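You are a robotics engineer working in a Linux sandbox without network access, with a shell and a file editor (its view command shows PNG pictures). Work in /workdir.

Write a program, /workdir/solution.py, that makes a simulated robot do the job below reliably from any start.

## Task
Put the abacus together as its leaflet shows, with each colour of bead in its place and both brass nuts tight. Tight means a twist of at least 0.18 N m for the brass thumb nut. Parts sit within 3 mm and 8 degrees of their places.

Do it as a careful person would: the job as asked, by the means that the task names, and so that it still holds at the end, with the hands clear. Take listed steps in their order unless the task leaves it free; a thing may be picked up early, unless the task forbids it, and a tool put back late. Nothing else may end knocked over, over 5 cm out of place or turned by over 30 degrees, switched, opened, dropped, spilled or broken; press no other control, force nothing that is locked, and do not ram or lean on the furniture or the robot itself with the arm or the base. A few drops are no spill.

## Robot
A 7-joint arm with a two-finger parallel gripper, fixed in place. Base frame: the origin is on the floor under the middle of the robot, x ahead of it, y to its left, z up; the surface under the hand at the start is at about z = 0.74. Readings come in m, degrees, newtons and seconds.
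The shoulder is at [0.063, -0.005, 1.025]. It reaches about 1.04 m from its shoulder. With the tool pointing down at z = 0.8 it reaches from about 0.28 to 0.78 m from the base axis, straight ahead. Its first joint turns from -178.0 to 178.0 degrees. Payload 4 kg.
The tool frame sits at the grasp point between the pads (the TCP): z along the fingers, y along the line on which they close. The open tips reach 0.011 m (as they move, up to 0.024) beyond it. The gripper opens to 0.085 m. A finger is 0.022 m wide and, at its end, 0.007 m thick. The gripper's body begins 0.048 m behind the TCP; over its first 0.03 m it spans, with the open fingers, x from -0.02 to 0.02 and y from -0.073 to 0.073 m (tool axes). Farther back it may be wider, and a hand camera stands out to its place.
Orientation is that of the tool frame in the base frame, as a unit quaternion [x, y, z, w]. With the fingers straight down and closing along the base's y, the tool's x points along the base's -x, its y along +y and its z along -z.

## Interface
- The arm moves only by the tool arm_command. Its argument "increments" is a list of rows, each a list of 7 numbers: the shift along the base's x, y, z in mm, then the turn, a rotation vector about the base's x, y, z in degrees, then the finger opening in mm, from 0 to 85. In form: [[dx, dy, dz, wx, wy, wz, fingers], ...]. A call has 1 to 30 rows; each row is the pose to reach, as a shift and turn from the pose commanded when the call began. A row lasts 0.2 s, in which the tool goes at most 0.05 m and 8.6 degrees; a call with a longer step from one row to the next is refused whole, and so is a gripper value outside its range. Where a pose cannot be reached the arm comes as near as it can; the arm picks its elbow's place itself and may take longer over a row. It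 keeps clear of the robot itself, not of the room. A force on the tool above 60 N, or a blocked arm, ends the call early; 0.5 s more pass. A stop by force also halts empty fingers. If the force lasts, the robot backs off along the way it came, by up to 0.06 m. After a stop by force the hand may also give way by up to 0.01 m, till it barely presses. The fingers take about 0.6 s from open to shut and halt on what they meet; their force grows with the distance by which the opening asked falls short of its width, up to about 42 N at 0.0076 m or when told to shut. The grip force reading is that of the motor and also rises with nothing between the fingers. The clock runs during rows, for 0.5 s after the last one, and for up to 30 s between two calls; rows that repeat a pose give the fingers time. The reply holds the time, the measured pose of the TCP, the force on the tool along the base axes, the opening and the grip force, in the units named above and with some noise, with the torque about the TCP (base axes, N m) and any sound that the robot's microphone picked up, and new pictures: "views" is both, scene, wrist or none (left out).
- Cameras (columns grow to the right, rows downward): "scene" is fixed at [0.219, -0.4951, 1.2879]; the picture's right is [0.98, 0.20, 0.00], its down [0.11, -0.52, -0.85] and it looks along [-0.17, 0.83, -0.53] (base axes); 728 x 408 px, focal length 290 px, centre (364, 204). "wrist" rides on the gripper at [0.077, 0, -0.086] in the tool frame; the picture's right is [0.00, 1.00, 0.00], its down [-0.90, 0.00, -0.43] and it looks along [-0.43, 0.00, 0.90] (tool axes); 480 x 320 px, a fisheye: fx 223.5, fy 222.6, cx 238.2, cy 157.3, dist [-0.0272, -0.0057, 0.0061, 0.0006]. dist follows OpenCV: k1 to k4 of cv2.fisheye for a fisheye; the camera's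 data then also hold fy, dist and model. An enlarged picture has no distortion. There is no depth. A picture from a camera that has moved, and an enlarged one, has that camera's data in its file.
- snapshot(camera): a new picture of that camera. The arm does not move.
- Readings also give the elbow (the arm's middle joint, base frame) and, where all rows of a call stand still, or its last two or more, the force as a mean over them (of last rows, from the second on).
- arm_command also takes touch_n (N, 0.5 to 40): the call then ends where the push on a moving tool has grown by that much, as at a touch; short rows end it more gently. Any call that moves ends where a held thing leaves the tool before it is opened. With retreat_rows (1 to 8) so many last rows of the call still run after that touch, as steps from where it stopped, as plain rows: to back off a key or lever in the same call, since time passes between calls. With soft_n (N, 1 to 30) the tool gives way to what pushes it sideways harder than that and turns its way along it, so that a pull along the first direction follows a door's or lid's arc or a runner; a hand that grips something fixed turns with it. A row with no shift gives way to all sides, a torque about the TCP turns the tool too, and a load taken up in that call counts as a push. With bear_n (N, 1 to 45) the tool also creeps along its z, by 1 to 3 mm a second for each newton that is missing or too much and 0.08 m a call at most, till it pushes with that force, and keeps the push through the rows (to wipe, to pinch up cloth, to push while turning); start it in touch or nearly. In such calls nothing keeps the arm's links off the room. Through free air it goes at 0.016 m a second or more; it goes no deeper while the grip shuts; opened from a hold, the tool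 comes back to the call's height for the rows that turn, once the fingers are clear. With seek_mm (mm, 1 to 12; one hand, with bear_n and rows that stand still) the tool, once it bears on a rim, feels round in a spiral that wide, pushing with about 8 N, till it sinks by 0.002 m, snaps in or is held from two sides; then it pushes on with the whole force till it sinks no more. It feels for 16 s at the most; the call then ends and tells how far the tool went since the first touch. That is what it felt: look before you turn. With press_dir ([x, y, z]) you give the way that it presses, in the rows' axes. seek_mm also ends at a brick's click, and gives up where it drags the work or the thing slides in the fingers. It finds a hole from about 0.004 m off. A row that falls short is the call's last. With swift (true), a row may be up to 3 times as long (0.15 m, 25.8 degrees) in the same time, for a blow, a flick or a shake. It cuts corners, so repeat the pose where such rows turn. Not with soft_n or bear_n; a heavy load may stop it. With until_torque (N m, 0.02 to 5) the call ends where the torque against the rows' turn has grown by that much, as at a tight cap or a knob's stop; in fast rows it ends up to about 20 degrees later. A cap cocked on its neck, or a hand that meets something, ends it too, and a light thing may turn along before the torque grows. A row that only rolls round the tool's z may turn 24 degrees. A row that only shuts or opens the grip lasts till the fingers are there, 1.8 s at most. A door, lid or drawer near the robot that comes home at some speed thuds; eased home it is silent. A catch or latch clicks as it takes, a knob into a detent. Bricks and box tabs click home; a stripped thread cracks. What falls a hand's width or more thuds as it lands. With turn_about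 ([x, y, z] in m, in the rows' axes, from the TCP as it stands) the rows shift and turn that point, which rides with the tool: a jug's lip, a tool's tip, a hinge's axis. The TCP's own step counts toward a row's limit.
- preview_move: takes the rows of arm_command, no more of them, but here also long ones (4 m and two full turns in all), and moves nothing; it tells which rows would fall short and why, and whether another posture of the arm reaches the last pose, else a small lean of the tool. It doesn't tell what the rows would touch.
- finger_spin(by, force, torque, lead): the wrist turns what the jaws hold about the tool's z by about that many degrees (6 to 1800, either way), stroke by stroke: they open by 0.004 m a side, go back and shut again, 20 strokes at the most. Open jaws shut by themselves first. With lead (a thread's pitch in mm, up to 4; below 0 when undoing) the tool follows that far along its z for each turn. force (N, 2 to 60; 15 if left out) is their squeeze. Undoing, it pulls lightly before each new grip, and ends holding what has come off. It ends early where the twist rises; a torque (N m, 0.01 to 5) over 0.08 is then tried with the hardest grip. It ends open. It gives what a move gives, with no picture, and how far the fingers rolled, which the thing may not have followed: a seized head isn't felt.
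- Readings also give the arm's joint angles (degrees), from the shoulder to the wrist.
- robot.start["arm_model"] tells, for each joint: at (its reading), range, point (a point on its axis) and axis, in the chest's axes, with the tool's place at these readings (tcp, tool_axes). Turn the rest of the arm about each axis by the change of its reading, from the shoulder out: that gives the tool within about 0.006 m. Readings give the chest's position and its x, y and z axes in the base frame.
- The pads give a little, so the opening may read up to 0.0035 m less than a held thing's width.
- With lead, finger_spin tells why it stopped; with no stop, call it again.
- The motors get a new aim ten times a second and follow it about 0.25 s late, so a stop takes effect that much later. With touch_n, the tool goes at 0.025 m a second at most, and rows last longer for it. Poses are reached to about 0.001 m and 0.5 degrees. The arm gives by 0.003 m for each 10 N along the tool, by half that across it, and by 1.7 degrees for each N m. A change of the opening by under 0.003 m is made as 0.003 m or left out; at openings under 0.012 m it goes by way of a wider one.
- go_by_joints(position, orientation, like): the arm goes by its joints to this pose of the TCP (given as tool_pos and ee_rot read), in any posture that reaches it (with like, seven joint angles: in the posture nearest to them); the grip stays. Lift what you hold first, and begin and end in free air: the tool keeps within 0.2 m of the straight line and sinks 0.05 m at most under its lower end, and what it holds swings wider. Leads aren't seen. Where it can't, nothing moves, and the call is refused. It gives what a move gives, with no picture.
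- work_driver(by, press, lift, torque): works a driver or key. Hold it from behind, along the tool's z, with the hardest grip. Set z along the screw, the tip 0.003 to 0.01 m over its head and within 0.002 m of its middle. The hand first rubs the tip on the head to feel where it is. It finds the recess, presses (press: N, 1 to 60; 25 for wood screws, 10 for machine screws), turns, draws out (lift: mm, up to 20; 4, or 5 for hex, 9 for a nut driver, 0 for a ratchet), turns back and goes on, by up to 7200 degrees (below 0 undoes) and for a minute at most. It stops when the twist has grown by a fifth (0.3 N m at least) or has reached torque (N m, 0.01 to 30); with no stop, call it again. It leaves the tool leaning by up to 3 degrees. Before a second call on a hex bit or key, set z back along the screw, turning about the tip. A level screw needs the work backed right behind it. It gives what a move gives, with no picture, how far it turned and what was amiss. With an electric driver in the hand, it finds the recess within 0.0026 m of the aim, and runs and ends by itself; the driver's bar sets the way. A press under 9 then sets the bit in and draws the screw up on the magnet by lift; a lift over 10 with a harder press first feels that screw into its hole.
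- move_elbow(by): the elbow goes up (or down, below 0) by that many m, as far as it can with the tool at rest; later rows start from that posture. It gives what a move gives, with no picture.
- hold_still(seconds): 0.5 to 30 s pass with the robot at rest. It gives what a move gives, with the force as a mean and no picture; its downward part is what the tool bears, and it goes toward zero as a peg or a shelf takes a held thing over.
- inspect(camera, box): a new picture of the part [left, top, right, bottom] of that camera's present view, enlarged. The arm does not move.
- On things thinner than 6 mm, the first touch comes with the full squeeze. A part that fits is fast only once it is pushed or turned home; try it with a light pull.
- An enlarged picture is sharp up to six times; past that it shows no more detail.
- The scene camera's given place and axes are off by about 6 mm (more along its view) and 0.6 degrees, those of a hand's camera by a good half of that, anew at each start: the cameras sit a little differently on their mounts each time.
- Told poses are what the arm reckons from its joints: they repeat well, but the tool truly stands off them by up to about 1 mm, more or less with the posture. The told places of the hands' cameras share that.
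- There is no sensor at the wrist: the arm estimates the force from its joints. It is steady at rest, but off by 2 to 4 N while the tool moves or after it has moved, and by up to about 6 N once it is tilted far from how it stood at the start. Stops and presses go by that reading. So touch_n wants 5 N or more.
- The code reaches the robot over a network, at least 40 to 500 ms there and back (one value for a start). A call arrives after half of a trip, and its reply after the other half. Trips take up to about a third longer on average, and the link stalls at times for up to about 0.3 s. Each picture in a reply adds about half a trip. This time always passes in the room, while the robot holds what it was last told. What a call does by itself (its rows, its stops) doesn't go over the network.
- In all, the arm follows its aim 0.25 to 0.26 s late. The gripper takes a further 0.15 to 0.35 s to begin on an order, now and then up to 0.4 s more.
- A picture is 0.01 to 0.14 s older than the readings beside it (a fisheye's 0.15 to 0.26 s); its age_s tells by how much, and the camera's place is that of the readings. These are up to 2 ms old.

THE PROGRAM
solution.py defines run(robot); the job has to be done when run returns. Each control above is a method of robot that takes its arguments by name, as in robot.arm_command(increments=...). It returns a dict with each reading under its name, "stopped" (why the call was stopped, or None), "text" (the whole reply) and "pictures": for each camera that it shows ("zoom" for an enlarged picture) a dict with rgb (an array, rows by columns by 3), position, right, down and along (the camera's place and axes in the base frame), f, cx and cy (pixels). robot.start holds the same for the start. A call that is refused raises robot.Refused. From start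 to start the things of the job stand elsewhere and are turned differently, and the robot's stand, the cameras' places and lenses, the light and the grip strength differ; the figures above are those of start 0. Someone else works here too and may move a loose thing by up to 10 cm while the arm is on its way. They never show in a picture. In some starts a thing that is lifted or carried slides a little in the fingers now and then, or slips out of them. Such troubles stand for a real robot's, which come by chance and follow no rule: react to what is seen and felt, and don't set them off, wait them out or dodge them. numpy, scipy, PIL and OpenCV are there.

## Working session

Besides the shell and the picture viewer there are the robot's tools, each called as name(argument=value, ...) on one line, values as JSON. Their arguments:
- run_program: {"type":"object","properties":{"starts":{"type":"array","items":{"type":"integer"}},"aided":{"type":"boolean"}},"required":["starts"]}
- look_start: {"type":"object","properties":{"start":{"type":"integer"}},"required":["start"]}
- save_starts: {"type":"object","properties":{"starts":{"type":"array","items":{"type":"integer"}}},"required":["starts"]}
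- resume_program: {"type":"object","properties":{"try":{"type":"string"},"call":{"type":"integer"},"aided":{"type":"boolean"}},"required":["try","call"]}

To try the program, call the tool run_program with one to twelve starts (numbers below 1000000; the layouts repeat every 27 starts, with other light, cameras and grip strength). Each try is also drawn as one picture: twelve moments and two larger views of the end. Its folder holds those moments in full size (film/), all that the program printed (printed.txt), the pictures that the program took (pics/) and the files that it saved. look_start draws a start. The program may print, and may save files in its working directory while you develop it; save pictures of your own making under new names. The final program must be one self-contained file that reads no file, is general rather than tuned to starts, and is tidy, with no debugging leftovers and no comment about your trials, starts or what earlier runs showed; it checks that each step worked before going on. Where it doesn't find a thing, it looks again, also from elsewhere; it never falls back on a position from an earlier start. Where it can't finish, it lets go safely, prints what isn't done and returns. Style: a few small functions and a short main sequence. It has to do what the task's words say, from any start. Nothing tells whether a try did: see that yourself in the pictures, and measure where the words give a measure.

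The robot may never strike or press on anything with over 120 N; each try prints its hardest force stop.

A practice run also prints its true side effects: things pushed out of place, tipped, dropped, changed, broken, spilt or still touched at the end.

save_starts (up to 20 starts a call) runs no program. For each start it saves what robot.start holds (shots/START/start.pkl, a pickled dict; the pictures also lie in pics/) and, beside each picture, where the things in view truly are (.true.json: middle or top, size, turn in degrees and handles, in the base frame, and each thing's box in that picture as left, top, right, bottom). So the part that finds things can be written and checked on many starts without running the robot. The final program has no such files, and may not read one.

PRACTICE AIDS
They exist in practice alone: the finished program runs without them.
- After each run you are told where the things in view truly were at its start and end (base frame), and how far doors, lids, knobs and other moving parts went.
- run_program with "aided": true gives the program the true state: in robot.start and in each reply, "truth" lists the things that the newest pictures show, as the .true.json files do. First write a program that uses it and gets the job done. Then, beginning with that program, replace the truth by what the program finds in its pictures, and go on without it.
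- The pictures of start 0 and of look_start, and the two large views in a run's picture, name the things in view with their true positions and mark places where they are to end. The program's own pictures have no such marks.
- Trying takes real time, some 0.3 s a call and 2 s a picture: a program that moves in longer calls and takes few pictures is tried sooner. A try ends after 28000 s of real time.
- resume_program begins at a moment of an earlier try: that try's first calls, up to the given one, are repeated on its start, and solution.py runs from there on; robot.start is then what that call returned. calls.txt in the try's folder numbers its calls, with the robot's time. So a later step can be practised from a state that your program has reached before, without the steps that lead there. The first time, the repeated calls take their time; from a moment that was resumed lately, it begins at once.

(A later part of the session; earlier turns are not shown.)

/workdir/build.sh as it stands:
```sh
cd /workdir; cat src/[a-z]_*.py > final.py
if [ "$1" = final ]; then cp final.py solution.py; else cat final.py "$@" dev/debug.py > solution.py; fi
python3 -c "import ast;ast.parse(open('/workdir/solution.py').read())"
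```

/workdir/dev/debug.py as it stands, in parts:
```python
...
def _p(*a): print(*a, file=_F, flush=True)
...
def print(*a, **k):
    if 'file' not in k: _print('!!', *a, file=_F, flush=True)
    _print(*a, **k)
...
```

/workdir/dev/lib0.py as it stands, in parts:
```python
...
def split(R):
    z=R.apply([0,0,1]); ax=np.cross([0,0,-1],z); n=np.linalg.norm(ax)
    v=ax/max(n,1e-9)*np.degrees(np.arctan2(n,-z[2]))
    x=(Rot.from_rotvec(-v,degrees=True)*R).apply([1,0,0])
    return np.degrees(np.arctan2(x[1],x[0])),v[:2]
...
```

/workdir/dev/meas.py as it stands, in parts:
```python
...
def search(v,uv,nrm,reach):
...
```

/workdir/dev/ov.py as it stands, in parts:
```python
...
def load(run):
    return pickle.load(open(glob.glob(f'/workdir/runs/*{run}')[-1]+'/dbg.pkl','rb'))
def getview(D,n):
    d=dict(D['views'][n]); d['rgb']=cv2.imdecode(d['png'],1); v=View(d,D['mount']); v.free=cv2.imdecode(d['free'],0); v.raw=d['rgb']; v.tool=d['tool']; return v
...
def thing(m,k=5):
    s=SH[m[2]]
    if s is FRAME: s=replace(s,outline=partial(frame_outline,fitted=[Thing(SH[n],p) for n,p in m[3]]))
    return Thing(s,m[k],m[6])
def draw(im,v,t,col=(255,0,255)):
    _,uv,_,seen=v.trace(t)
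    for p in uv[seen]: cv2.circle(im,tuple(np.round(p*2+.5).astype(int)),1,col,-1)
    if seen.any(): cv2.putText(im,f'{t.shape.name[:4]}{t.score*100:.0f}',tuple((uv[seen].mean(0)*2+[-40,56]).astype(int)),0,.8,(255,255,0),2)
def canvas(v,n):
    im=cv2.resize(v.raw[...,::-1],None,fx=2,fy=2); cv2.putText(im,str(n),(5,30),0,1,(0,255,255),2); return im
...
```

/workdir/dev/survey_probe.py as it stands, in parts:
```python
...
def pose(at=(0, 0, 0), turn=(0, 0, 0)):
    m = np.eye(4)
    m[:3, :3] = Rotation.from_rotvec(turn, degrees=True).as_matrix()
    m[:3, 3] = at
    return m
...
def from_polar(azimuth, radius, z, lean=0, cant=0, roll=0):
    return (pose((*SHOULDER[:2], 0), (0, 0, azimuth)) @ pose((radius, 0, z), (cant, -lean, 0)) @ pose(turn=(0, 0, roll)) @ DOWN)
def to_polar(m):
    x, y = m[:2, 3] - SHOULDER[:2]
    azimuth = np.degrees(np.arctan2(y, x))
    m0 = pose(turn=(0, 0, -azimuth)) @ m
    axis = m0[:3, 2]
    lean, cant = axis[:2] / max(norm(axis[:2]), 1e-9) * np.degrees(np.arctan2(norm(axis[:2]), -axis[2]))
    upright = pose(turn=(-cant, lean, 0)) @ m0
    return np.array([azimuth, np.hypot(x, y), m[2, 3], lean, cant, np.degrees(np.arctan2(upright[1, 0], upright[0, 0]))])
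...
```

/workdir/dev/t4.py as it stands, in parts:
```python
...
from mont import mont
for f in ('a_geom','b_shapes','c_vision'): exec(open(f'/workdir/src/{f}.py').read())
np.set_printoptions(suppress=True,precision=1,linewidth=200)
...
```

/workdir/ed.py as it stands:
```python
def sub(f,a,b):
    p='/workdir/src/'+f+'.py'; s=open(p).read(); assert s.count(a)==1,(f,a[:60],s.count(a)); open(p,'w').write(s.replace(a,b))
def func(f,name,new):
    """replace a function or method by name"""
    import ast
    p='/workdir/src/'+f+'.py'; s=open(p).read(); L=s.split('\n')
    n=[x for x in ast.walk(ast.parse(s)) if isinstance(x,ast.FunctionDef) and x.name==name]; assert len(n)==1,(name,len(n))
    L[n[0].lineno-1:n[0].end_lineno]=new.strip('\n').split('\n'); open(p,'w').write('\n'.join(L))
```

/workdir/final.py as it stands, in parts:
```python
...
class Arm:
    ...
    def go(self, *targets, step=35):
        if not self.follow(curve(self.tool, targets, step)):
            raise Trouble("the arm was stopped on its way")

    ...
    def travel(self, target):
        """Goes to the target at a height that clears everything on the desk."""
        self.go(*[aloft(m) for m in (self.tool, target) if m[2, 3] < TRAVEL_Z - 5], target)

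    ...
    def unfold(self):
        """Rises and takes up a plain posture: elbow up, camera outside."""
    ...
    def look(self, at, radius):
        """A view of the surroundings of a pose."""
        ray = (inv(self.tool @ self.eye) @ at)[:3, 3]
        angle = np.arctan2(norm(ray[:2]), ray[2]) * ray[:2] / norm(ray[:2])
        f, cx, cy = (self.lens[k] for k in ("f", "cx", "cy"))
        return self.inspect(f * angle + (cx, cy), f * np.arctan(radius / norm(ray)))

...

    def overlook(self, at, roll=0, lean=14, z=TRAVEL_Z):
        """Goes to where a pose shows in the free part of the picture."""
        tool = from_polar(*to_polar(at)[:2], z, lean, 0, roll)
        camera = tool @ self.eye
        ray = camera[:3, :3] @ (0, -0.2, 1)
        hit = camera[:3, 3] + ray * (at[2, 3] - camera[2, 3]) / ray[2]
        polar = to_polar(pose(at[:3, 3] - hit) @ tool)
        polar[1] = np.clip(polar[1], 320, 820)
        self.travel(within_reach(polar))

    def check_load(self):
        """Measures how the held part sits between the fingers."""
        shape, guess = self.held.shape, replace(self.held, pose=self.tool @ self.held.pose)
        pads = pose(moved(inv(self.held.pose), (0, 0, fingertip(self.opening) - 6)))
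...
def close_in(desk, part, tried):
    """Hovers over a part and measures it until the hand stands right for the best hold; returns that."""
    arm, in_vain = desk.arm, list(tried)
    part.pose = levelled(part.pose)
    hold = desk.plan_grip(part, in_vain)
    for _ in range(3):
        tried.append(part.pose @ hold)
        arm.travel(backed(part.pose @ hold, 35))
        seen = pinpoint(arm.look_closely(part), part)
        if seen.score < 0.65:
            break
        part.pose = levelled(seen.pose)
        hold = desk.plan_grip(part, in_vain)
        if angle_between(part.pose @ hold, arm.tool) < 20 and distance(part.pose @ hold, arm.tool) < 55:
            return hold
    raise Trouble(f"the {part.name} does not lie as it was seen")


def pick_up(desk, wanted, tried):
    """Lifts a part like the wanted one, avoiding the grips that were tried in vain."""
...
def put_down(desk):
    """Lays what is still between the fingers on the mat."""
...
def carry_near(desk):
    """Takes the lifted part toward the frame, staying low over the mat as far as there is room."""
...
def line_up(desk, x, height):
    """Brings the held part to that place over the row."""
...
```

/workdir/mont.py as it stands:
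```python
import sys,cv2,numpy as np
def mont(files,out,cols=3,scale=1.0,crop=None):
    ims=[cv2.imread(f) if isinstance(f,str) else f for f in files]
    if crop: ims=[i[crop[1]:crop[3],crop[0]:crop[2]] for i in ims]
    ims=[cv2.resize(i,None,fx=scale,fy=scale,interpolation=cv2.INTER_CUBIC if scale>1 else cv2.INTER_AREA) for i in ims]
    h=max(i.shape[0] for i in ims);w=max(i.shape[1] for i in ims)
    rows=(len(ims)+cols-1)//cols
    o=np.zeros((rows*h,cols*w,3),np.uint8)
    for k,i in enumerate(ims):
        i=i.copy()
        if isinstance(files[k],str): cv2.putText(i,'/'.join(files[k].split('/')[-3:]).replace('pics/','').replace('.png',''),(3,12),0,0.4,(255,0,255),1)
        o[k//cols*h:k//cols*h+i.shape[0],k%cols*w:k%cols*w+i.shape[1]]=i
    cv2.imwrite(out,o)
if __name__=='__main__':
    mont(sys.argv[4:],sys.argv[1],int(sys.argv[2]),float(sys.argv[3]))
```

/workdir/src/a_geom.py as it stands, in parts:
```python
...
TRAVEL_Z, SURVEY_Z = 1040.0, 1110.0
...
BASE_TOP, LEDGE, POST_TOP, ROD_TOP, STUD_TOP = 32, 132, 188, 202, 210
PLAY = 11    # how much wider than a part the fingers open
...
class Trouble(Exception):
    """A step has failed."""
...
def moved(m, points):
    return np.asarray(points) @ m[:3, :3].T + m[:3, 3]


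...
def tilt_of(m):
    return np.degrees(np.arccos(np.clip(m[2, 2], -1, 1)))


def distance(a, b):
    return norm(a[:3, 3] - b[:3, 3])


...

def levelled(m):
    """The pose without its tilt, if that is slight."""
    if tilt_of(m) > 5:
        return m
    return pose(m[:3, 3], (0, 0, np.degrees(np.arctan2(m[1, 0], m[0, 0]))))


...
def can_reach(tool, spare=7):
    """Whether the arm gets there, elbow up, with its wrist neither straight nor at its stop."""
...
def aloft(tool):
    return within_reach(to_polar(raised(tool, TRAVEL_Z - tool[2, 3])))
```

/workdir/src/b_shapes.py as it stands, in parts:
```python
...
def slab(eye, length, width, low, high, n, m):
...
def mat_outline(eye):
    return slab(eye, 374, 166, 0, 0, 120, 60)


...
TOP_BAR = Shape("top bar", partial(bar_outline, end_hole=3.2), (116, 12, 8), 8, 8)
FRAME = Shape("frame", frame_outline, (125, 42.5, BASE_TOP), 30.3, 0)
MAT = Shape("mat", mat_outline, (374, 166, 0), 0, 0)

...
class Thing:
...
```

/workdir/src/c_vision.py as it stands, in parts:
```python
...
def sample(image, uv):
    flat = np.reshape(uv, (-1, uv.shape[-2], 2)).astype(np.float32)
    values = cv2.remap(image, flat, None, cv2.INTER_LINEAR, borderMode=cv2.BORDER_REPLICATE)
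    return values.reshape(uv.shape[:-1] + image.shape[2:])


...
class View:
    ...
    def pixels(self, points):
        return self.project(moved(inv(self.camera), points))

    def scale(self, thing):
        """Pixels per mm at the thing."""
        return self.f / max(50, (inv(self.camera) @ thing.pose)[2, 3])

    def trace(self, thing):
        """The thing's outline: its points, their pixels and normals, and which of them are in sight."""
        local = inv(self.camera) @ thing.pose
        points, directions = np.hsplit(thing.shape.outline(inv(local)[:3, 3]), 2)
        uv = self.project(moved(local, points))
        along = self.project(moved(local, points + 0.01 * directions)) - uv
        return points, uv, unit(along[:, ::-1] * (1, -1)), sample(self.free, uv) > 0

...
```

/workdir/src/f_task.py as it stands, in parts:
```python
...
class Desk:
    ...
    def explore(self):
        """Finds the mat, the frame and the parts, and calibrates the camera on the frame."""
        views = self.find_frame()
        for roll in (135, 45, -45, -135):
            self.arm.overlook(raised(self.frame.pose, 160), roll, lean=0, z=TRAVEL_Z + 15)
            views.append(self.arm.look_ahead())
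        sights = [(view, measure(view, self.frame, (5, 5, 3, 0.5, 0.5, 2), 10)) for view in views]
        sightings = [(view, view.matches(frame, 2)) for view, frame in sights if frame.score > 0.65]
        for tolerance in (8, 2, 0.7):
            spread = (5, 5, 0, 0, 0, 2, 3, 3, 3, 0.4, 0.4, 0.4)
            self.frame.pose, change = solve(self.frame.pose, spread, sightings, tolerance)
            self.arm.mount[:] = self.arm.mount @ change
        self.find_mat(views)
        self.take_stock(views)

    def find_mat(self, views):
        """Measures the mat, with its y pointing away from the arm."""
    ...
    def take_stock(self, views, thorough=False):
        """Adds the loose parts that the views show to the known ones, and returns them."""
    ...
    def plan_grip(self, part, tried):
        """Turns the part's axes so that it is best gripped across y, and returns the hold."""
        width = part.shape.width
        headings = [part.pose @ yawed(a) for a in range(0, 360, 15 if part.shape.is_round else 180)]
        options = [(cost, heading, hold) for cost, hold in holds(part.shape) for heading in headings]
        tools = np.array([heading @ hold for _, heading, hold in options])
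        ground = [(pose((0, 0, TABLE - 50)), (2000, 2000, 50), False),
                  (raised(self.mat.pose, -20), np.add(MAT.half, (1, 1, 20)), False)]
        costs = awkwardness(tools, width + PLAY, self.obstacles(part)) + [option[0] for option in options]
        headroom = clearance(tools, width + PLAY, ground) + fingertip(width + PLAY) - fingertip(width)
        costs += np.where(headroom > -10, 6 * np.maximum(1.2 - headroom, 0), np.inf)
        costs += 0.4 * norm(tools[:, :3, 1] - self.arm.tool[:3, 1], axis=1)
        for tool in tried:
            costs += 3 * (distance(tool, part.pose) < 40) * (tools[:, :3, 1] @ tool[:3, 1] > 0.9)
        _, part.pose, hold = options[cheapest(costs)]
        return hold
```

```bash
cd /workdir && export OMP_NUM_THREADS=1; ls runs/*/dbg.pkl | tr '\n' ' '; cat > dev/exp_bar.py <<'E'

def run(robot):
    arm = Arm(robot); desk = Desk(arm); arm.unfold(); desk.explore()
    tried = []
    for i in range(2):
        try:
            pick_up(desk, Thing(TOP_BAR, None), tried)
            carry_near(desk)
            line_up(desk, 0, STUD_TOP + 12); print('ok'); return put_down(desk)
        except Trouble as t:
            print(t); put_down(desk)
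E
sh build.sh dev/exp_bar.py
cat > tmp/q.py <<'E'
import sys; sys.path.insert(0,'dev')
from ov import *
import glob,time
from multiprocessing import Pool
def job(r):
    D=load(r.split('/')[-2])
    views=[getview(D,n) for n in range(12)]
    d=Desk(None); d.find_mat(views); M=d.mat.pose
    out=[]
    for axis,sg in ((0,-1),(0,1),(1,-1),(1,1)):
        s=np.arange(-20,20.1,0.5); t=np.linspace(-.9,.9,200)*MAT.half[1-axis]
        P=np.zeros((len(t),len(s),3)); P[...,axis]=sg*(MAT.half[axis]+s)[None]; P[...,1-axis]=t[:,None]
        prof=[]
        for v in views:
            uv=v.pixels(moved(M,P)); ok=sample(v.free,uv).all(1); c=sample(v.rgb,uv); g=c[...,1]/(c[...,0]+10)
            prof+=list(np.diff(g,axis=1)[ok])
        k=np.median(prof,axis=0).argmin(); out.append(MAT.half[axis]+s[k]+.25)
    return f'{r[5:17]} {out} half {(out[0]+out[1])/2} {(out[2]+out[3])/2}'
R=sorted(glob.glob('runs/02[23]_*/dbg.pkl')+glob.glob('runs/015_*/dbg.pkl')+glob.glob('runs/01[36]_*/dbg.pkl'))[-10:]
for s in Pool(4).map(job,R): print(s.replace('np.float64',''))
E
python3 tmp/q.py
```

```text
runs/011_start0/dbg.pkl runs/012_start0/dbg.pkl runs/013_start1/dbg.pkl runs/013_start20/dbg.pkl runs/013_start26/dbg.pkl runs/014_start1/dbg.pkl runs/016_start1/dbg.pkl runs/017_start1/dbg.pkl runs/018_start1/dbg.pkl runs/019_start1/dbg.pkl runs/020_start1/dbg.pkl runs/021_start7/dbg.pkl runs/022_start15/dbg.pkl runs/022_start4/dbg.pkl runs/023_start11/dbg.pkl runs/023_start19/dbg.pkl runs/023_start2/dbg.pkl runs/023_start22/dbg.pkl runs/023_start23/dbg.pkl runs/023_start3/dbg.pkl runs/023_start33/dbg.pkl runs/023_start5/dbg.pkl 022_start15/ [(373.25), (385.75), (173.25), (165.75)] half 379.5 169.5
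022_start4/d [(374.25), (385.75), (173.75), (165.75)] half 380.0 169.75
023_start11/ [(374.25), (385.25), (173.25), (165.75)] half 379.75 169.5
023_start19/ [(373.75), (386.75), (173.25), (165.75)] half 380.25 169.5
023_start2/d [(373.25), (385.75), (173.25), (165.75)] half 379.5 169.5
023_start22/ [(373.25), (386.75), (173.75), (165.75)] half 380.0 169.75
023_start23/ [(374.75), (384.75), (173.75), (165.75)] half 379.75 169.75
023_start3/d [(373.25), (387.25), (173.75), (165.75)] half 380.25 169.75
023_start33/ [(384.75), (374.75), (173.25), (165.75)] half 379.75 169.5
023_start5/d [(373.75), (384.75), (171.75), (168.75)] half 379.25 170.25
```

run_program(starts=[35,8,62,89])

```text
start 35: the program ran to its end; ended at 135 s after 64 calls; force stops 0; side effects: none; picture: runs/024_start35/film.png
truly, at the start (base frame, m): abacus frame middle [0.576, 0.231, 0.854], turned 47.0 degrees; brown bead middle [0.361, 0.288, 0.759], turned 0.0 degrees; yellow bead middle [0.659, 0.143, 0.759], turned -101.0 degrees; brown bead middle [0.584, 0.042, 0.759], turned 39.0 degrees; brown bead middle [0.529, 0.359, 0.759], turned -73.0 degrees; yellow bead middle [0.225, 0.392, 0.759], turned -91.0 degrees; brown bead middle [0.593, 0.105, 0.759], turned -145.0 degrees; brown bead middle [0.551, 0.47, 0.759], turned -34.0 degrees; yellow bead middle [0.785, 0.234, 0.759], turned -151.0 degrees; brown bead middle [0.857, 0.006, 0.759], turned -18.0 degrees; brown bead middle [0.366, 0.543, 0.759], turned -12.0 degrees; yellow bead middle [0.61, 0.4, 0.759], turned -98.0 degrees; brown bead middle [0.436, 0.326, 0.759], turned 118.0 degrees; red bead middle [0.654, -0.033, 0.759], turned 159.0 degrees; red bead middle [0.282, 0.476, 0.759], turned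 6.0 degrees; red bead middle [0.749, 0.133, 0.759], turned 180.0 degrees
truly, at the end (base frame, m): abacus frame middle [0.576, 0.231, 0.854], turned 47.0 degrees; brown bead middle [0.361, 0.288, 0.759], turned 0.0 degrees; yellow bead middle [0.659, 0.143, 0.759], turned -101.0 degrees; brown bead middle [0.584, 0.042, 0.759], turned 39.0 degrees; brown bead middle [0.529, 0.359, 0.759], turned -73.0 degrees; yellow bead middle [0.225, 0.392, 0.759], turned -91.0 degrees; brown bead middle [0.593, 0.105, 0.759], turned -145.0 degrees; brown bead middle [0.551, 0.47, 0.759], turned -34.0 degrees; yellow bead middle [0.785, 0.234, 0.759], turned -151.0 degrees; brown bead middle [0.857, 0.006, 0.759], turned -18.0 degrees; brown bead middle [0.366, 0.543, 0.759], turned -12.0 degrees; yellow bead middle [0.61, 0.4, 0.759], turned -98.0 degrees; brown bead middle [0.436, 0.326, 0.759], turned 118.0 degrees; red bead middle [0.654, -0.033, 0.759], turned 159.0 degrees; red bead middle [0.282, 0.476, 0.759], turned 6.0 degrees; red bead middle [0.749, 0.133, 0.759], turned 180.0 degrees
no top bar is to be seen
no top bar is to be seen

start 8: the program ran to its end; ended at 98 s after 46 calls; force stops 0; side effects: none; picture: runs/024_start8/film.png
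truly, at the start (base frame, m): abacus frame middle [0.576, 0.231, 0.854], turned 47.0 degrees; brown bead middle [0.361, 0.288, 0.759], turned 0.0 degrees; yellow bead middle [0.659, 0.143, 0.759], turned -101.0 degrees; brown bead middle [0.584, 0.042, 0.759], turned 39.0 degrees; brown bead middle [0.529, 0.359, 0.759], turned -73.0 degrees; yellow bead middle [0.225, 0.392, 0.759], turned -91.0 degrees; brown bead middle [0.593, 0.105, 0.759], turned -145.0 degrees; brown bead middle [0.551, 0.47, 0.759], turned -34.0 degrees; yellow bead middle [0.785, 0.234, 0.759], turned -151.0 degrees; brown bead middle [0.857, 0.006, 0.759], turned -18.0 degrees; brown bead middle [0.366, 0.543, 0.759], turned -12.0 degrees; yellow bead middle [0.61, 0.4, 0.759], turned -98.0 degrees; brown bead middle [0.436, 0.326, 0.759], turned 118.0 degrees; red bead middle [0.654, -0.033, 0.759], turned 159.0 degrees; red bead middle [0.282, 0.476, 0.759], turned 6.0 degrees; red bead middle [0.749, 0.133, 0.759], turned 180.0 degrees
truly, at the end (base frame, m): abacus frame middle [0.576, 0.231, 0.854], turned 47.0 degrees; brown bead middle [0.361, 0.288, 0.759], turned 0.0 degrees; yellow bead middle [0.659, 0.143, 0.759], turned -101.0 degrees; brown bead middle [0.584, 0.042, 0.759], turned 39.0 degrees; brown bead middle [0.529, 0.359, 0.759], turned -73.0 degrees; yellow bead middle [0.225, 0.392, 0.759], turned -91.0 degrees; brown bead middle [0.593, 0.105, 0.759], turned -145.0 degrees; brown bead middle [0.551, 0.47, 0.759], turned -34.0 degrees; yellow bead middle [0.785, 0.234, 0.759], turned -151.0 degrees; brown bead middle [0.857, 0.006, 0.759], turned -18.0 degrees; brown bead middle [0.366, 0.543, 0.759], turned -12.0 degrees; yellow bead middle [0.61, 0.4, 0.759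], turned -98.0 degrees; brown bead middle [0.436, 0.326, 0.759], turned 118.0 degrees; red bead middle [0.654, -0.033, 0.759], turned 159.0 degrees; red bead middle [0.282, 0.476, 0.759], turned 6.0 degrees; red bead middle [0.749, 0.133, 0.759], turned 180.0 degrees
ok

start 62: the program ran to its end; ended at 143 s after 66 calls; force stops 0; side effects: none; picture: runs/024_start62/film.png
truly, at the start (base frame, m): abacus frame middle [0.576, 0.231, 0.854], turned 47.0 degrees; brown bead middle [0.361, 0.288, 0.759], turned 0.0 degrees; yellow bead middle [0.659, 0.143, 0.759], turned -101.0 degrees; brown bead middle [0.584, 0.042, 0.759], turned 39.0 degrees; brown bead middle [0.529, 0.359, 0.759], turned -73.0 degrees; yellow bead middle [0.225, 0.392, 0.759], turned -91.0 degrees; brown bead middle [0.593, 0.105, 0.759], turned -145.0 degrees; brown bead middle [0.551, 0.47, 0.759], turned -34.0 degrees; yellow bead middle [0.785, 0.234, 0.759], turned -151.0 degrees; brown bead middle [0.857, 0.006, 0.759], turned -18.0 degrees; brown bead middle [0.366, 0.543, 0.759], turned -12.0 degrees; yellow bead middle [0.61, 0.4, 0.759], turned -98.0 degrees; brown bead middle [0.436, 0.326, 0.759], turned 118.0 degrees; red bead middle [0.654, -0.033, 0.759], turned 159.0 degrees; red bead middle [0.282, 0.476, 0.759], turned 6.0 degrees; red bead middle [0.749, 0.133, 0.759], turned 180.0 degrees
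truly, at the end (base frame, m): abacus frame middle [0.576, 0.231, 0.854], turned 47.0 degrees; brown bead middle [0.361, 0.288, 0.759], turned 0.0 degrees; yellow bead middle [0.659, 0.143, 0.759], turned -101.0 degrees; brown bead middle [0.584, 0.042, 0.759], turned 39.0 degrees; brown bead middle [0.529, 0.359, 0.759], turned -73.0 degrees; yellow bead middle [0.225, 0.392, 0.759], turned -91.0 degrees; brown bead middle [0.593, 0.105, 0.759], turned -145.0 degrees; brown bead middle [0.551, 0.47, 0.759], turned -34.0 degrees; yellow bead middle [0.785, 0.234, 0.759], turned -151.0 degrees; brown bead middle [0.857, 0.006, 0.759], turned -18.0 degrees; brown bead middle [0.366, 0.543, 0.759], turned -12.0 degrees; brown bead middle [0.436, 0.326, 0.759], turned 118.0 degrees; red bead middle [0.654, -0.033, 0.759], turned 159.0 degrees; red bead middle [0.282, 0.476, 0.759], turned 6.0 degrees; red bead middle [0.749, 0.133, 0.759], turned 180.0 degrees; white beam middle [0.459, 0.608, 0.757], turned 158.0 degrees
no top bar is to be seen
no top bar is to be seen

start 89: the program ran to its end; ended at 151 s after 60 calls; force stops 0; side effects: none; picture: runs/024_start89/film.png
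truly, at the start (base frame, m): abacus frame middle [0.576, 0.231, 0.854], turned 47.0 degrees; brown bead middle [0.361, 0.288, 0.759], turned 0.0 degrees; yellow bead middle [0.659, 0.143, 0.759], turned -101.0 degrees; brown bead middle [0.584, 0.042, 0.759], turned 39.0 degrees; brown bead middle [0.529, 0.359, 0.759], turned -73.0 degrees; yellow bead middle [0.225, 0.392, 0.759], turned -91.0 degrees; brown bead middle [0.593, 0.105, 0.759], turned -145.0 degrees; brown bead middle [0.551, 0.47, 0.759], turned -34.0 degrees; yellow bead middle [0.785, 0.234, 0.759], turned -151.0 degrees; brown bead middle [0.857, 0.006, 0.759], turned -18.0 degrees; brown bead middle [0.366, 0.543, 0.759], turned -12.0 degrees; yellow bead middle [0.61, 0.4, 0.759], turned -98.0 degrees; brown bead middle [0.436, 0.326, 0.759], turned 118.0 degrees; red bead middle [0.654, -0.033, 0.759], turned 159.0 degrees; red bead middle [0.282, 0.476, 0.759], turned 6.0 degrees; red bead middle [0.749, 0.133, 0.759], turned 180.0 degrees
truly, at the end (base frame, m): abacus frame middle [0.576, 0.231, 0.854], turned 47.0 degrees; brown bead middle [0.361, 0.288, 0.759], turned 1.0 degrees; yellow bead middle [0.659, 0.143, 0.759], turned -100.0 degrees; brown bead middle [0.584, 0.042, 0.759], turned 39.0 degrees; brown bead middle [0.529, 0.359, 0.759], turned -73.0 degrees; yellow bead middle [0.225, 0.392, 0.759], turned -91.0 degrees; brown bead middle [0.593, 0.105, 0.759], turned -145.0 degrees; brown bead middle [0.551, 0.47, 0.759], turned -34.0 degrees; yellow bead middle [0.785, 0.234, 0.759], turned -151.0 degrees; brown bead middle [0.857, 0.006, 0.759], turned -18.0 degrees; brown bead middle [0.366, 0.543, 0.759], turned -12.0 degrees; yellow bead middle [0.61, 0.4, 0.759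], turned -98.0 degrees; brown bead middle [0.436, 0.326, 0.759], turned 118.0 degrees; red bead middle [0.654, -0.033, 0.759], turned 159.0 degrees; red bead middle [0.282, 0.476, 0.759], turned 6.0 degrees; red bead middle [0.749, 0.133, 0.759], turned 180.0 degrees
the top bar needs a better grip
ok
```

```bash
cd /workdir && export OMP_NUM_THREADS=1; for s in 35 62 8 89; do echo $s; grep -E "top bar" runs/024_start$s/dbg.txt | cut -c1-150; done; cat > tmp/q.py <<'E'
import sys; sys.path.insert(0,'dev')
from ov import *
ims=[]
for s in (35,62,8,89):
    D=load(f'024_start{s}')
    best={}
    for m in D['meas']:
        if m[2]=='top bar' and norm(m[5][:2,3]-(933,197))<30: best[m[0]]=max(best.get(m[0],0),round(m[6],2))
    print(s,{k:float(v) for k,v in best.items()})
    for n in (4,12):
        v=getview(D,n); im=canvas(v,n); ims.append(im)
mont(ims,'tmp/a.png',4,.4)
E
python3 tmp/q.py
```

```text
35
  stock  top bar [932.7 197.7 754.2] tilt 3 0.87
!! no top bar is to be seen
!! no top bar is to be seen
62
  stock  top bar [933.2 196.9 753.8] tilt 3 0.93
!! no top bar is to be seen
!! no top bar is to be seen
8
  stock  top bar [933.4 196.4 754.9] tilt 3 0.94
  plan  top bar [933.4 197.2 752. ] tilt 0 sc 0.93 hold [-16.9   0.   14.2] pitch 50 polar [ 12.1 882.1 766.2  39.3  30.9  38.2] room [22.4]
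  v13 pinpoint top bar 0.95 d [-0.   1.1  3.4] [0.1, 3.61, -0.17]
  v13 pinpoint top bar 0.96 d [-0.4  0.   0.6] [0.08, 0.23, -0.01]
  plan  top bar [932.3 197.7 756.1] tilt 0 sc 0.93 hold [-71.8   0.   20.4] pitch 30 polar [  9.8 838.5 776.4  22.9  19.4  40.3] room [71.5]
  v15 check_load top bar 0.77 d [-0.4 -0.1  0.5] [0.73, 3.46, 0.1] inhand [ 51.8  -0.1 -52.9] [0.74, 33.46, -0.09] onframe [ -0.2  -0.2 242.8]
89
  stock  top bar [933.  196.6 754.5] tilt 3 0.89
  plan  top bar [933.  197.1 751.2] tilt 0 sc 0.88 hold [-18.    0.   15.1] pitch 50 polar [ 12.  880.7 766.4  39.2  31.   38.4] room [23.5]
  v13 pinpoint top bar 0.91 d [-0.4  1.4  3.7] [0.06, 3.53, -0.3]
  v13 pinpoint top bar 0.92 d [-0.5  0.   0.7] [0.04, 0.2, -0.01]
  plan  top bar [931.4 197.3 755.6] tilt 0 sc 0.88 hold [-14.6   0.   12.2] pitch 50 polar [ 12.2 881.9 767.9  39.5  30.7  37.9] room [21.4]
!! the top bar needs a better grip
  plan  top bar [793.2  28.3 756.8] tilt 0 sc 0.97 hold [-15.   0.  19.] pitch 0 polar [  1.4 722.9 775.8   0.   -0.   44.1] room [25.6]
  v15 pinpoint top bar 0.96 d [0.1 0.3 0.1] [-0.04, -0.02, 0.03]
  v15 pinpoint top bar 0.96 d [ 0. -0. -0.] [-0.03, -0.01, 0.0]
  plan  top bar [793.1  28.5 756.9] tilt 0 sc 0.97 hold [-15.   0.  19.] pitch 0 polar [  1.4 722.8 776.    0.   -0.   44.1] room [25.7]
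  v17 check_load top bar 0.85 d [0.3 0.9 0.3] [-0.02, 0.43, -0.06] inhand [ 15.3   0.9 -18.7] [-0.02, 0.43, -0.06] onframe [  1.    0.8 242.2]
35 {4: 0.57, 5: 0.87, 12: 0.82, 18: 0.83, 19: 0.86, 21: 0.8, 26: 0.58}
62 {4: 0.88, 5: 0.93, 12: 0.9, 18: 0.91, 19: 0.93, 21: 0.91, 26: 0.92, 30: 0.91}
8 {4: 0.92, 5: 0.94, 12: 0.93, 13: 0.96}
89 {4: 0.85, 5: 0.89, 12: 0.88, 13: 0.92}
```

View /workdir/tmp/a.png

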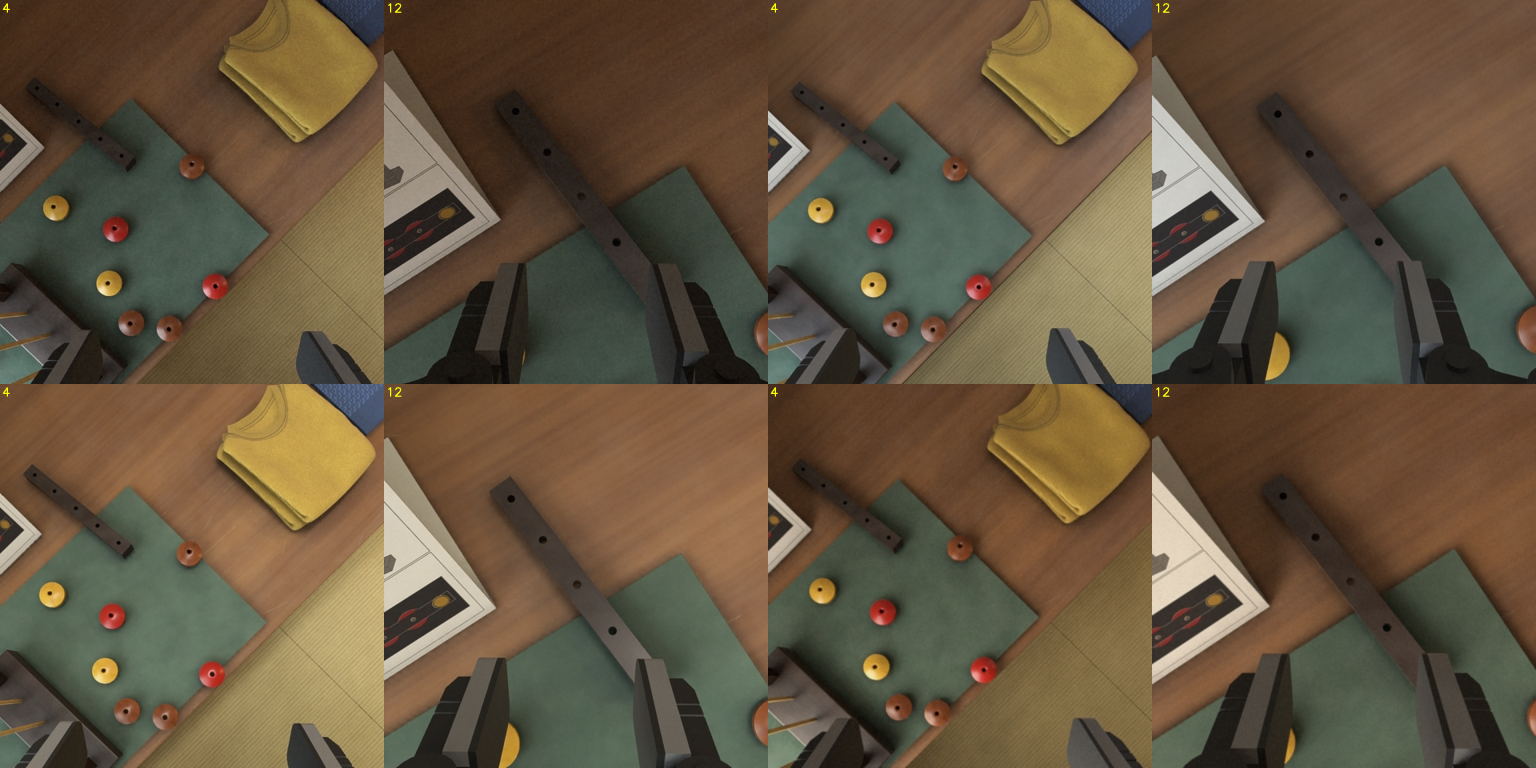

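```bash
cd /workdir && export OMP_NUM_THREADS=1; python3 - <<'E'
from ed import *
sub('b_shapes','slab(eye, 374, 166, 0, 0, 120, 60)','slab(eye, 380, 170, 0, 0, 120, 60)')
sub('b_shapes','(374, 166, 0)','(380, 170, 0)')
sub('f_task','np.add(MAT.half, (1, 1, 20))','np.add(MAT.half, (2, 2, 20))')
func('a_geom','levelled','''def levelled(m, slight):
    """The pose without its tilt, if that is slight."""
    if tilt_of(m) > slight:
        return m
    return pose(m[:3, 3], (0, 0, np.degrees(np.arctan2(m[1, 0], m[0, 0]))))
''')
func('e_arm','overlook','''    def overlook(self, at, roll=0, lean=14, z=TRAVEL_Z):
        """Goes to where a pose shows in the free part of the picture, leaning as far as the reach needs."""
        for extra in range(40):
            tool = from_polar(*to_polar(at)[:2], z, lean + extra, 0, roll)
            camera = tool @ self.eye
            ray = camera[:3, :3] @ (0, -0.2, 1)
            hit = camera[:3, 3] + ray * (at[2, 3] - camera[2, 3]) / ray[2]
            polar = to_polar(pose(at[:3, 3] - hit) @ tool)
            polar[1] = max(polar[1], 320)
            if can_reach(from_polar(*polar), spare=15):
                return self.travel(from_polar(*polar))
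        raise Trouble("a place is out of sight")
''')
sub('g_steps','''    arm, in_vain = desk.arm, list(tried)
    part.pose = levelled(part.pose)
''','''    arm, in_vain, slight = desk.arm, list(tried), 5 if part.shape.is_round else 2
    part.pose = levelled(part.pose, slight)
''')
sub('g_steps','levelled(seen.pose)','levelled(seen.pose, slight)')
E
cat > dev/exp_look.py <<'E'

def run(robot):
    arm = Arm(robot); desk = Desk(arm); arm.unfold(); desk.explore()
    for guess in sorted(desk.loose, key=lambda t: to_polar(t.pose)[0]):
        arm.fingers = guess.shape.width + PLAY
        try:
            arm.overlook(guess.pose); view = arm.look(guess.pose, 160)
            seen = [t for t in desk.take_stock([view]) if t.name == guess.name and distance(t.pose, guess.pose) < 110]
            if not seen: _p('LOOK', view.n, guess.name, guess.pose[:3,3], 'MISSED'); continue
            part = min(seen, key=lambda t: distance(t.pose, guess.pose)); first = part.pose.copy()
            _p('LOOK', view.n, part.name, part.pose[:3,3], f'tilt {tilt_of(part.pose):.0f} sc {part.score:.2f} vis {view.trace(part)[3].mean():.2f}')
            close_in(desk, part, [])
            _p('CLOSE', part.name, part.pose[:3,3], f'tilt {tilt_of(part.pose):.0f}', 'diff', (part.pose - first)[:3,3])
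        except Trouble as t:
            _p('FAIL', guess.name, t)
    arm.go(aloft(arm.tool))
E
sh build.sh dev/exp_look.py
```

```text
(no output)
```

run_program(starts=[13,35,17,62])

```text
start 13: the program ran to its end; ended at 266 s after 106 calls; force stops 0; side effects: none; picture: runs/025_start13/film.png
truly, at the start (base frame, m): abacus frame middle [0.549, 0.286, 0.854], turned -45.0 degrees; brown bead middle [0.401, 0.161, 0.759], turned -3.0 degrees; yellow bead middle [0.716, 0.101, 0.759], turned 31.0 degrees; brown bead middle [0.342, 0.222, 0.759], turned 160.0 degrees; brown bead middle [0.447, 0.569, 0.759], turned -114.0 degrees; yellow bead middle [0.286, 0.431, 0.759], turned 65.0 degrees; brown bead middle [0.576, 0.125, 0.759], turned -135.0 degrees; brown bead middle [0.231, 0.325, 0.759], turned 30.0 degrees; yellow bead middle [0.469, 0.233, 0.759], turned 147.0 degrees; brown bead middle [0.609, -0.042, 0.759], turned 16.0 degrees; brown bead middle [0.216, 0.484, 0.759], turned -37.0 degrees; yellow bead middle [0.684, 0.152, 0.759], turned 145.0 degrees; brown bead middle [0.55, 0.396, 0.759], turned 71.0 degrees; red bead middle [0.657, 0.282, 0.759], turned 152.0 degrees; red bead middle [0.294, 0.546, 0.759], turned 6.0 degrees; red bead middle [0.861, 0.163, 0.759], turned -118.0 degrees
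truly, at the end (base frame, m): abacus frame middle [0.549, 0.286, 0.854], turned -45.0 degrees; brown bead middle [0.401, 0.161, 0.759], turned -3.0 degrees; brown bead middle [0.342, 0.222, 0.759], turned 160.0 degrees; brown bead middle [0.447, 0.569, 0.759], turned -114.0 degrees; yellow bead middle [0.286, 0.431, 0.759], turned 65.0 degrees; brown bead middle [0.576, 0.125, 0.759], turned -135.0 degrees; brown bead middle [0.231, 0.325, 0.759], turned 30.0 degrees; yellow bead middle [0.469, 0.233, 0.759], turned 147.0 degrees; brown bead middle [0.609, -0.042, 0.759], turned 16.0 degrees; brown bead middle [0.216, 0.484, 0.759], turned -37.0 degrees; brown bead middle [0.55, 0.396, 0.759], turned 71.0 degrees; red bead middle [0.657, 0.282, 0.759], turned 152.0 degrees; red bead middle [0.294, 0.546, 0.759], turned 6.0 degrees; red bead middle [0.861, 0.163, 0.759], turned -118.0 degrees; white beam middle [0.429, 0.527, 0.757], turned -45.0 degrees; black rail middle [0.806, 0.139, 0.757], turned -43.0 degrees

start 35: the program ran to its end; ended at 255 s after 104 calls; force stops 0; side effects: none; picture: runs/025_start35/film.png
truly, at the start (base frame, m): abacus frame middle [0.576, 0.231, 0.854], turned 47.0 degrees; brown bead middle [0.361, 0.288, 0.759], turned 0.0 degrees; yellow bead middle [0.659, 0.143, 0.759], turned -101.0 degrees; brown bead middle [0.584, 0.042, 0.759], turned 39.0 degrees; brown bead middle [0.529, 0.359, 0.759], turned -73.0 degrees; yellow bead middle [0.225, 0.392, 0.759], turned -91.0 degrees; brown bead middle [0.593, 0.105, 0.759], turned -145.0 degrees; brown bead middle [0.551, 0.47, 0.759], turned -34.0 degrees; yellow bead middle [0.785, 0.234, 0.759], turned -151.0 degrees; brown bead middle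 [0.857, 0.006, 0.759], turned -18.0 degrees; brown bead middle [0.366, 0.543, 0.759], turned -12.0 degrees; yellow bead middle [0.61, 0.4, 0.759], turned -98.0 degrees; brown bead middle [0.436, 0.326, 0.759], turned 118.0 degrees; red bead middle [0.654, -0.033, 0.759], turned 159.0 degrees; red bead middle [0.282, 0.476, 0.759], turned 6.0 degrees; red bead middle [0.749, 0.133, 0.759], turned 180.0 degrees
truly, at the end (base frame, m): abacus frame middle [0.576, 0.231, 0.854], turned 47.0 degrees; brown bead middle [0.361, 0.288, 0.759], turned 0.0 degrees; yellow bead middle [0.659, 0.143, 0.759], turned -101.0 degrees; brown bead middle [0.584, 0.042, 0.759], turned 39.0 degrees; brown bead middle [0.529, 0.359, 0.759], turned -73.0 degrees; yellow bead middle [0.225, 0.392, 0.759], turned -91.0 degrees; brown bead middle [0.593, 0.105, 0.759], turned -145.0 degrees; brown bead middle [0.551, 0.47, 0.759], turned -34.0 degrees; yellow bead middle [0.785, 0.234, 0.759], turned -151.0 degrees; brown bead middle [0.857, 0.006, 0.759], turned -18.0 degrees; brown bead middle [0.366, 0.543, 0.759], turned -12.0 degrees; yellow bead middle [0.61, 0.4, 0.759], turned -98.0 degrees; brown bead middle [0.436, 0.326, 0.759], turned 118.0 degrees; red bead middle [0.654, -0.033, 0.759], turned 159.0 degrees; red bead middle [0.282, 0.476, 0.759], turned 6.0 degrees; red bead middle [0.749, 0.133, 0.759], turned 180.0 degrees

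start 17: the program ran to its end; ended at 237 s after 104 calls; force stops 0; side effects: none; picture: runs/025_start17/film.png
truly, at the start (base frame, m): abacus frame middle [0.514, 0.392, 0.854], turned -45.0 degrees; brown bead middle [0.121, 0.519, 0.759], turned 176.0 degrees; yellow bead middle [0.703, 0.169, 0.759], turned 53.0 degrees; brown bead middle [0.566, 0.463, 0.759], turned 22.0 degrees; brown bead middle [0.428, 0.303, 0.759], turned 98.0 degrees; yellow bead middle [0.308, 0.403, 0.759], turned 51.0 degrees; brown bead middle [0.732, 0.075, 0.759], turned 94.0 degrees; brown bead middle [0.297, 0.605, 0.759], turned 24.0 degrees; yellow bead middle [0.596, 0.206, 0.759], turned -161.0 degrees; brown bead middle [0.682, -0.004, 0.751], turned -100.0 degrees; brown bead middle [0.37, 0.722, 0.759], turned -51.0 degrees; yellow bead middle [0.409, 0.214, 0.759], turned -129.0 degrees; brown bead middle [0.367, 0.564, 0.759], turned 151.0 degrees; red bead middle [0.595, 0.099, 0.759], turned -141.0 degrees; red bead middle [0.336, 0.289, 0.759], turned -171.0 degrees; red bead middle [0.799, 0.106, 0.75], turned -57.0 degrees
truly, at the end (base frame, m): abacus frame middle [0.514, 0.392, 0.854], turned -45.0 degrees; brown bead middle [0.121, 0.519, 0.759], turned 176.0 degrees; yellow bead middle [0.703, 0.169, 0.759], turned 53.0 degrees; brown bead middle [0.566, 0.463, 0.759], turned 22.0 degrees; brown bead middle [0.428, 0.303, 0.759], turned 98.0 degrees; yellow bead middle [0.308, 0.403, 0.759], turned 51.0 degrees; brown bead middle [0.732, 0.075, 0.759], turned 94.0 degrees; brown bead middle [0.297, 0.605, 0.759], turned 24.0 degrees; yellow bead middle [0.596, 0.206, 0.759], turned -161.0 degrees; brown bead middle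 [0.682, -0.004, 0.751], turned -100.0 degrees; brown bead middle [0.37, 0.722, 0.759], turned -51.0 degrees; yellow bead middle [0.409, 0.214, 0.759], turned -129.0 degrees; brown bead middle [0.367, 0.564, 0.759], turned 151.0 degrees; red bead middle [0.595, 0.099, 0.759], turned -141.0 degrees; red bead middle [0.336, 0.289, 0.759], turned -171.0 degrees; red bead middle [0.799, 0.106, 0.75], turned -57.0 degrees

start 62: the program ran to its end; ended at 245 s after 104 calls; force stops 0; side effects: none; picture: runs/025_start62/film.png
truly, at the start (base frame, m): abacus frame middle [0.576, 0.231, 0.854], turned 47.0 degrees; brown bead middle [0.361, 0.288, 0.759], turned 0.0 degrees; yellow bead middle [0.659, 0.143, 0.759], turned -101.0 degrees; brown bead middle [0.584, 0.042, 0.759], turned 39.0 degrees; brown bead middle [0.529, 0.359, 0.759], turned -73.0 degrees; yellow bead middle [0.225, 0.392, 0.759], turned -91.0 degrees; brown bead middle [0.593, 0.105, 0.759], turned -145.0 degrees; brown bead middle [0.551, 0.47, 0.759], turned -34.0 degrees; yellow bead middle [0.785, 0.234, 0.759], turned -151.0 degrees; brown bead middle [0.857, 0.006, 0.759], turned -18.0 degrees; brown bead middle [0.366, 0.543, 0.759], turned -12.0 degrees; yellow bead middle [0.61, 0.4, 0.759], turned -98.0 degrees; brown bead middle [0.436, 0.326, 0.759], turned 118.0 degrees; red bead middle [0.654, -0.033, 0.759], turned 159.0 degrees; red bead middle [0.282, 0.476, 0.759], turned 6.0 degrees; red bead middle [0.749, 0.133, 0.759], turned 180.0 degrees
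truly, at the end (base frame, m): abacus frame middle [0.576, 0.231, 0.854], turned 47.0 degrees; brown bead middle [0.361, 0.288, 0.759], turned 0.0 degrees; yellow bead middle [0.659, 0.143, 0.759], turned -101.0 degrees; brown bead middle [0.584, 0.042, 0.759], turned 39.0 degrees; brown bead middle [0.529, 0.359, 0.759], turned -73.0 degrees; yellow bead middle [0.225, 0.392, 0.759], turned -91.0 degrees; brown bead middle [0.593, 0.105, 0.759], turned -145.0 degrees; brown bead middle [0.551, 0.47, 0.759], turned -34.0 degrees; yellow bead middle [0.785, 0.234, 0.759], turned -151.0 degrees; brown bead middle [0.857, 0.006, 0.759], turned -18.0 degrees; brown bead middle [0.366, 0.543, 0.759], turned -12.0 degrees; yellow bead middle [0.61, 0.4, 0.759], turned -98.0 degrees; brown bead middle [0.436, 0.326, 0.759], turned 118.0 degrees; red bead middle [0.654, -0.033, 0.759], turned 159.0 degrees; red bead middle [0.282, 0.476, 0.759], turned 6.0 degrees; red bead middle [0.749, 0.133, 0.759], turned 180.0 degrees
```

```bash
cd /workdir && cat > rep2.py <<'E'
import sys,glob,re
for d in sorted(glob.glob(f'runs/{sys.argv[1]}*')):
    L=open(d+'/dbg.txt').read().split('\n'); print(d,[l[l.index('mat '):] for l in L if l.startswith('mount')], sum(l.startswith('LOOK') for l in L))
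    for i,l in enumerate(L):
        if l.startswith('LOOK'):
            if 'MISSED' in l: print('  ',l); continue
            t,sc,vis=map(float,re.search(r'tilt (\d+) sc (\S+) vis (\S+)',l).groups()); cur=l; odd=t>5 or sc<.88 or vis<.95; pin=[]
        if 'pinpoint' in l: pin.append(float(l.replace('top bar','bar').split()[3]))
        if l.startswith('CLOSE'):
            df=[float(x) for x in re.findall(r'-?\d+\.?\d*',l.split('diff')[1])]
            if odd or max(map(abs,df))>6 or max(pin)<.88: print('  ',cur[5:],'| close',max(pin),l[l.index('tilt'):])
        if l.startswith('FAIL'): print('  ',cur,l)
E
python3 rep2.py 025
```

```text
runs/025_start13 ['mat [523.6 262.3 748.5] [0.0, 0.0, -44.99]'] 19
   22 nut [470.7  95.4 759.7] tilt 0 sc 0.98 vis 1.00 | close 0.85 tilt 0 diff [-0.1 -0.2 -2. ]
   24 brown bead [575.8 125.7 759.7] tilt 13 sc 0.76 vis 1.00 | close 0.98 tilt 0 diff [-0.2 -0.  -0.9]
   LOOK 49 brown bead [216.9 482.9 743.8] tilt 17 sc 0.78 vis 1.00 FAIL brown bead the brown bead does not lie as it was seen
runs/025_start17 ['mat [489.3 368.8 748.5] [0.0, 0.0, -44.91]'] 19
   12 brown bead [682.2  -2.4 751.1] tilt 3 sc 0.91 vis 1.00 | close 0.76 tilt 0 diff [-1.5  1.1 -2.3]
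   22 nut [501.8 123.2 758. ] tilt 2 sc 0.95 vis 1.00 | close 0.85 tilt 0 diff [-0.8 -0.9 -1.7]
   30 nut [644.6 362.9 761.4] tilt 1 sc 0.98 vis 1.00 | close 0.85 tilt 0 diff [-1.3 -1.3 -5.9]
runs/025_start35 ['mat [594.7 262.2 748.5] [0.0, 0.0, -44.99]'] 19
   22 top bar [932.  197.8 754.6] tilt 3 sc 0.85 vis 1.00 | close 0.87 tilt 3 diff [-0.  -0.4  0.8]
runs/025_start62 ['mat [594.9 261.8 748.5] [0.0, 0.0, -44.98]'] 19
```

```bash
cd /workdir && export OMP_NUM_THREADS=1; cat > tmp/q.py <<'E'
import sys; sys.path.insert(0,'dev')
from ov import *
ims=[]
for run,n,xy in (('025_start13',24,(576,125)),('025_start13',49,(216,484)),('025_start13',50,(216,484)),('025_start17',13,(682,-3))):
    D=load(run); v=getview(D,n); im=canvas(v,n)
    ms=[m for m in D['meas'] if m[0]==n and m[2]=='bead' and norm(m[5][:2,3]-xy)<20]
    for m in ms: print(n,m[1],m[4][:3,3],'->',m[5][:3,3],round(tilt_of(m[5])),round(m[6],2))
    draw(im,v,thing(ms[-1])); c=(v.pixels(ms[-1][5][:3,3])*2).astype(int); r=int(v.scale(thing(ms[-1]))*2*32)
    ims.append(cv2.resize(im[max(0,c[1]-r):c[1]+r,max(0,c[0]-r):c[0]+r],(400,400)))
mont(ims,'tmp/a.png',4,1)
E
python3 tmp/q.py
```

```text
24 spot [574.3 125.4 758.5] -> [575.8 125.7 759.7] 13 0.76
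49 spot [214.4 484.5 758.5] -> [216.9 482.9 743.8] 17 0.78
50 pinpoint [216.9 482.9 743.8] -> [219.  480.8 749.9] 11 0.43
50 pinpoint [219.  480.8 749.9] -> [218.  481.5 752.3] 8 0.52
13 pinpoint [682.2  -2.4 751.1] -> [680.6  -1.3 748.8] 1 0.75
13 pinpoint [680.6  -1.3 748.8] -> [680.6  -1.3 748.8] 1 0.76
```

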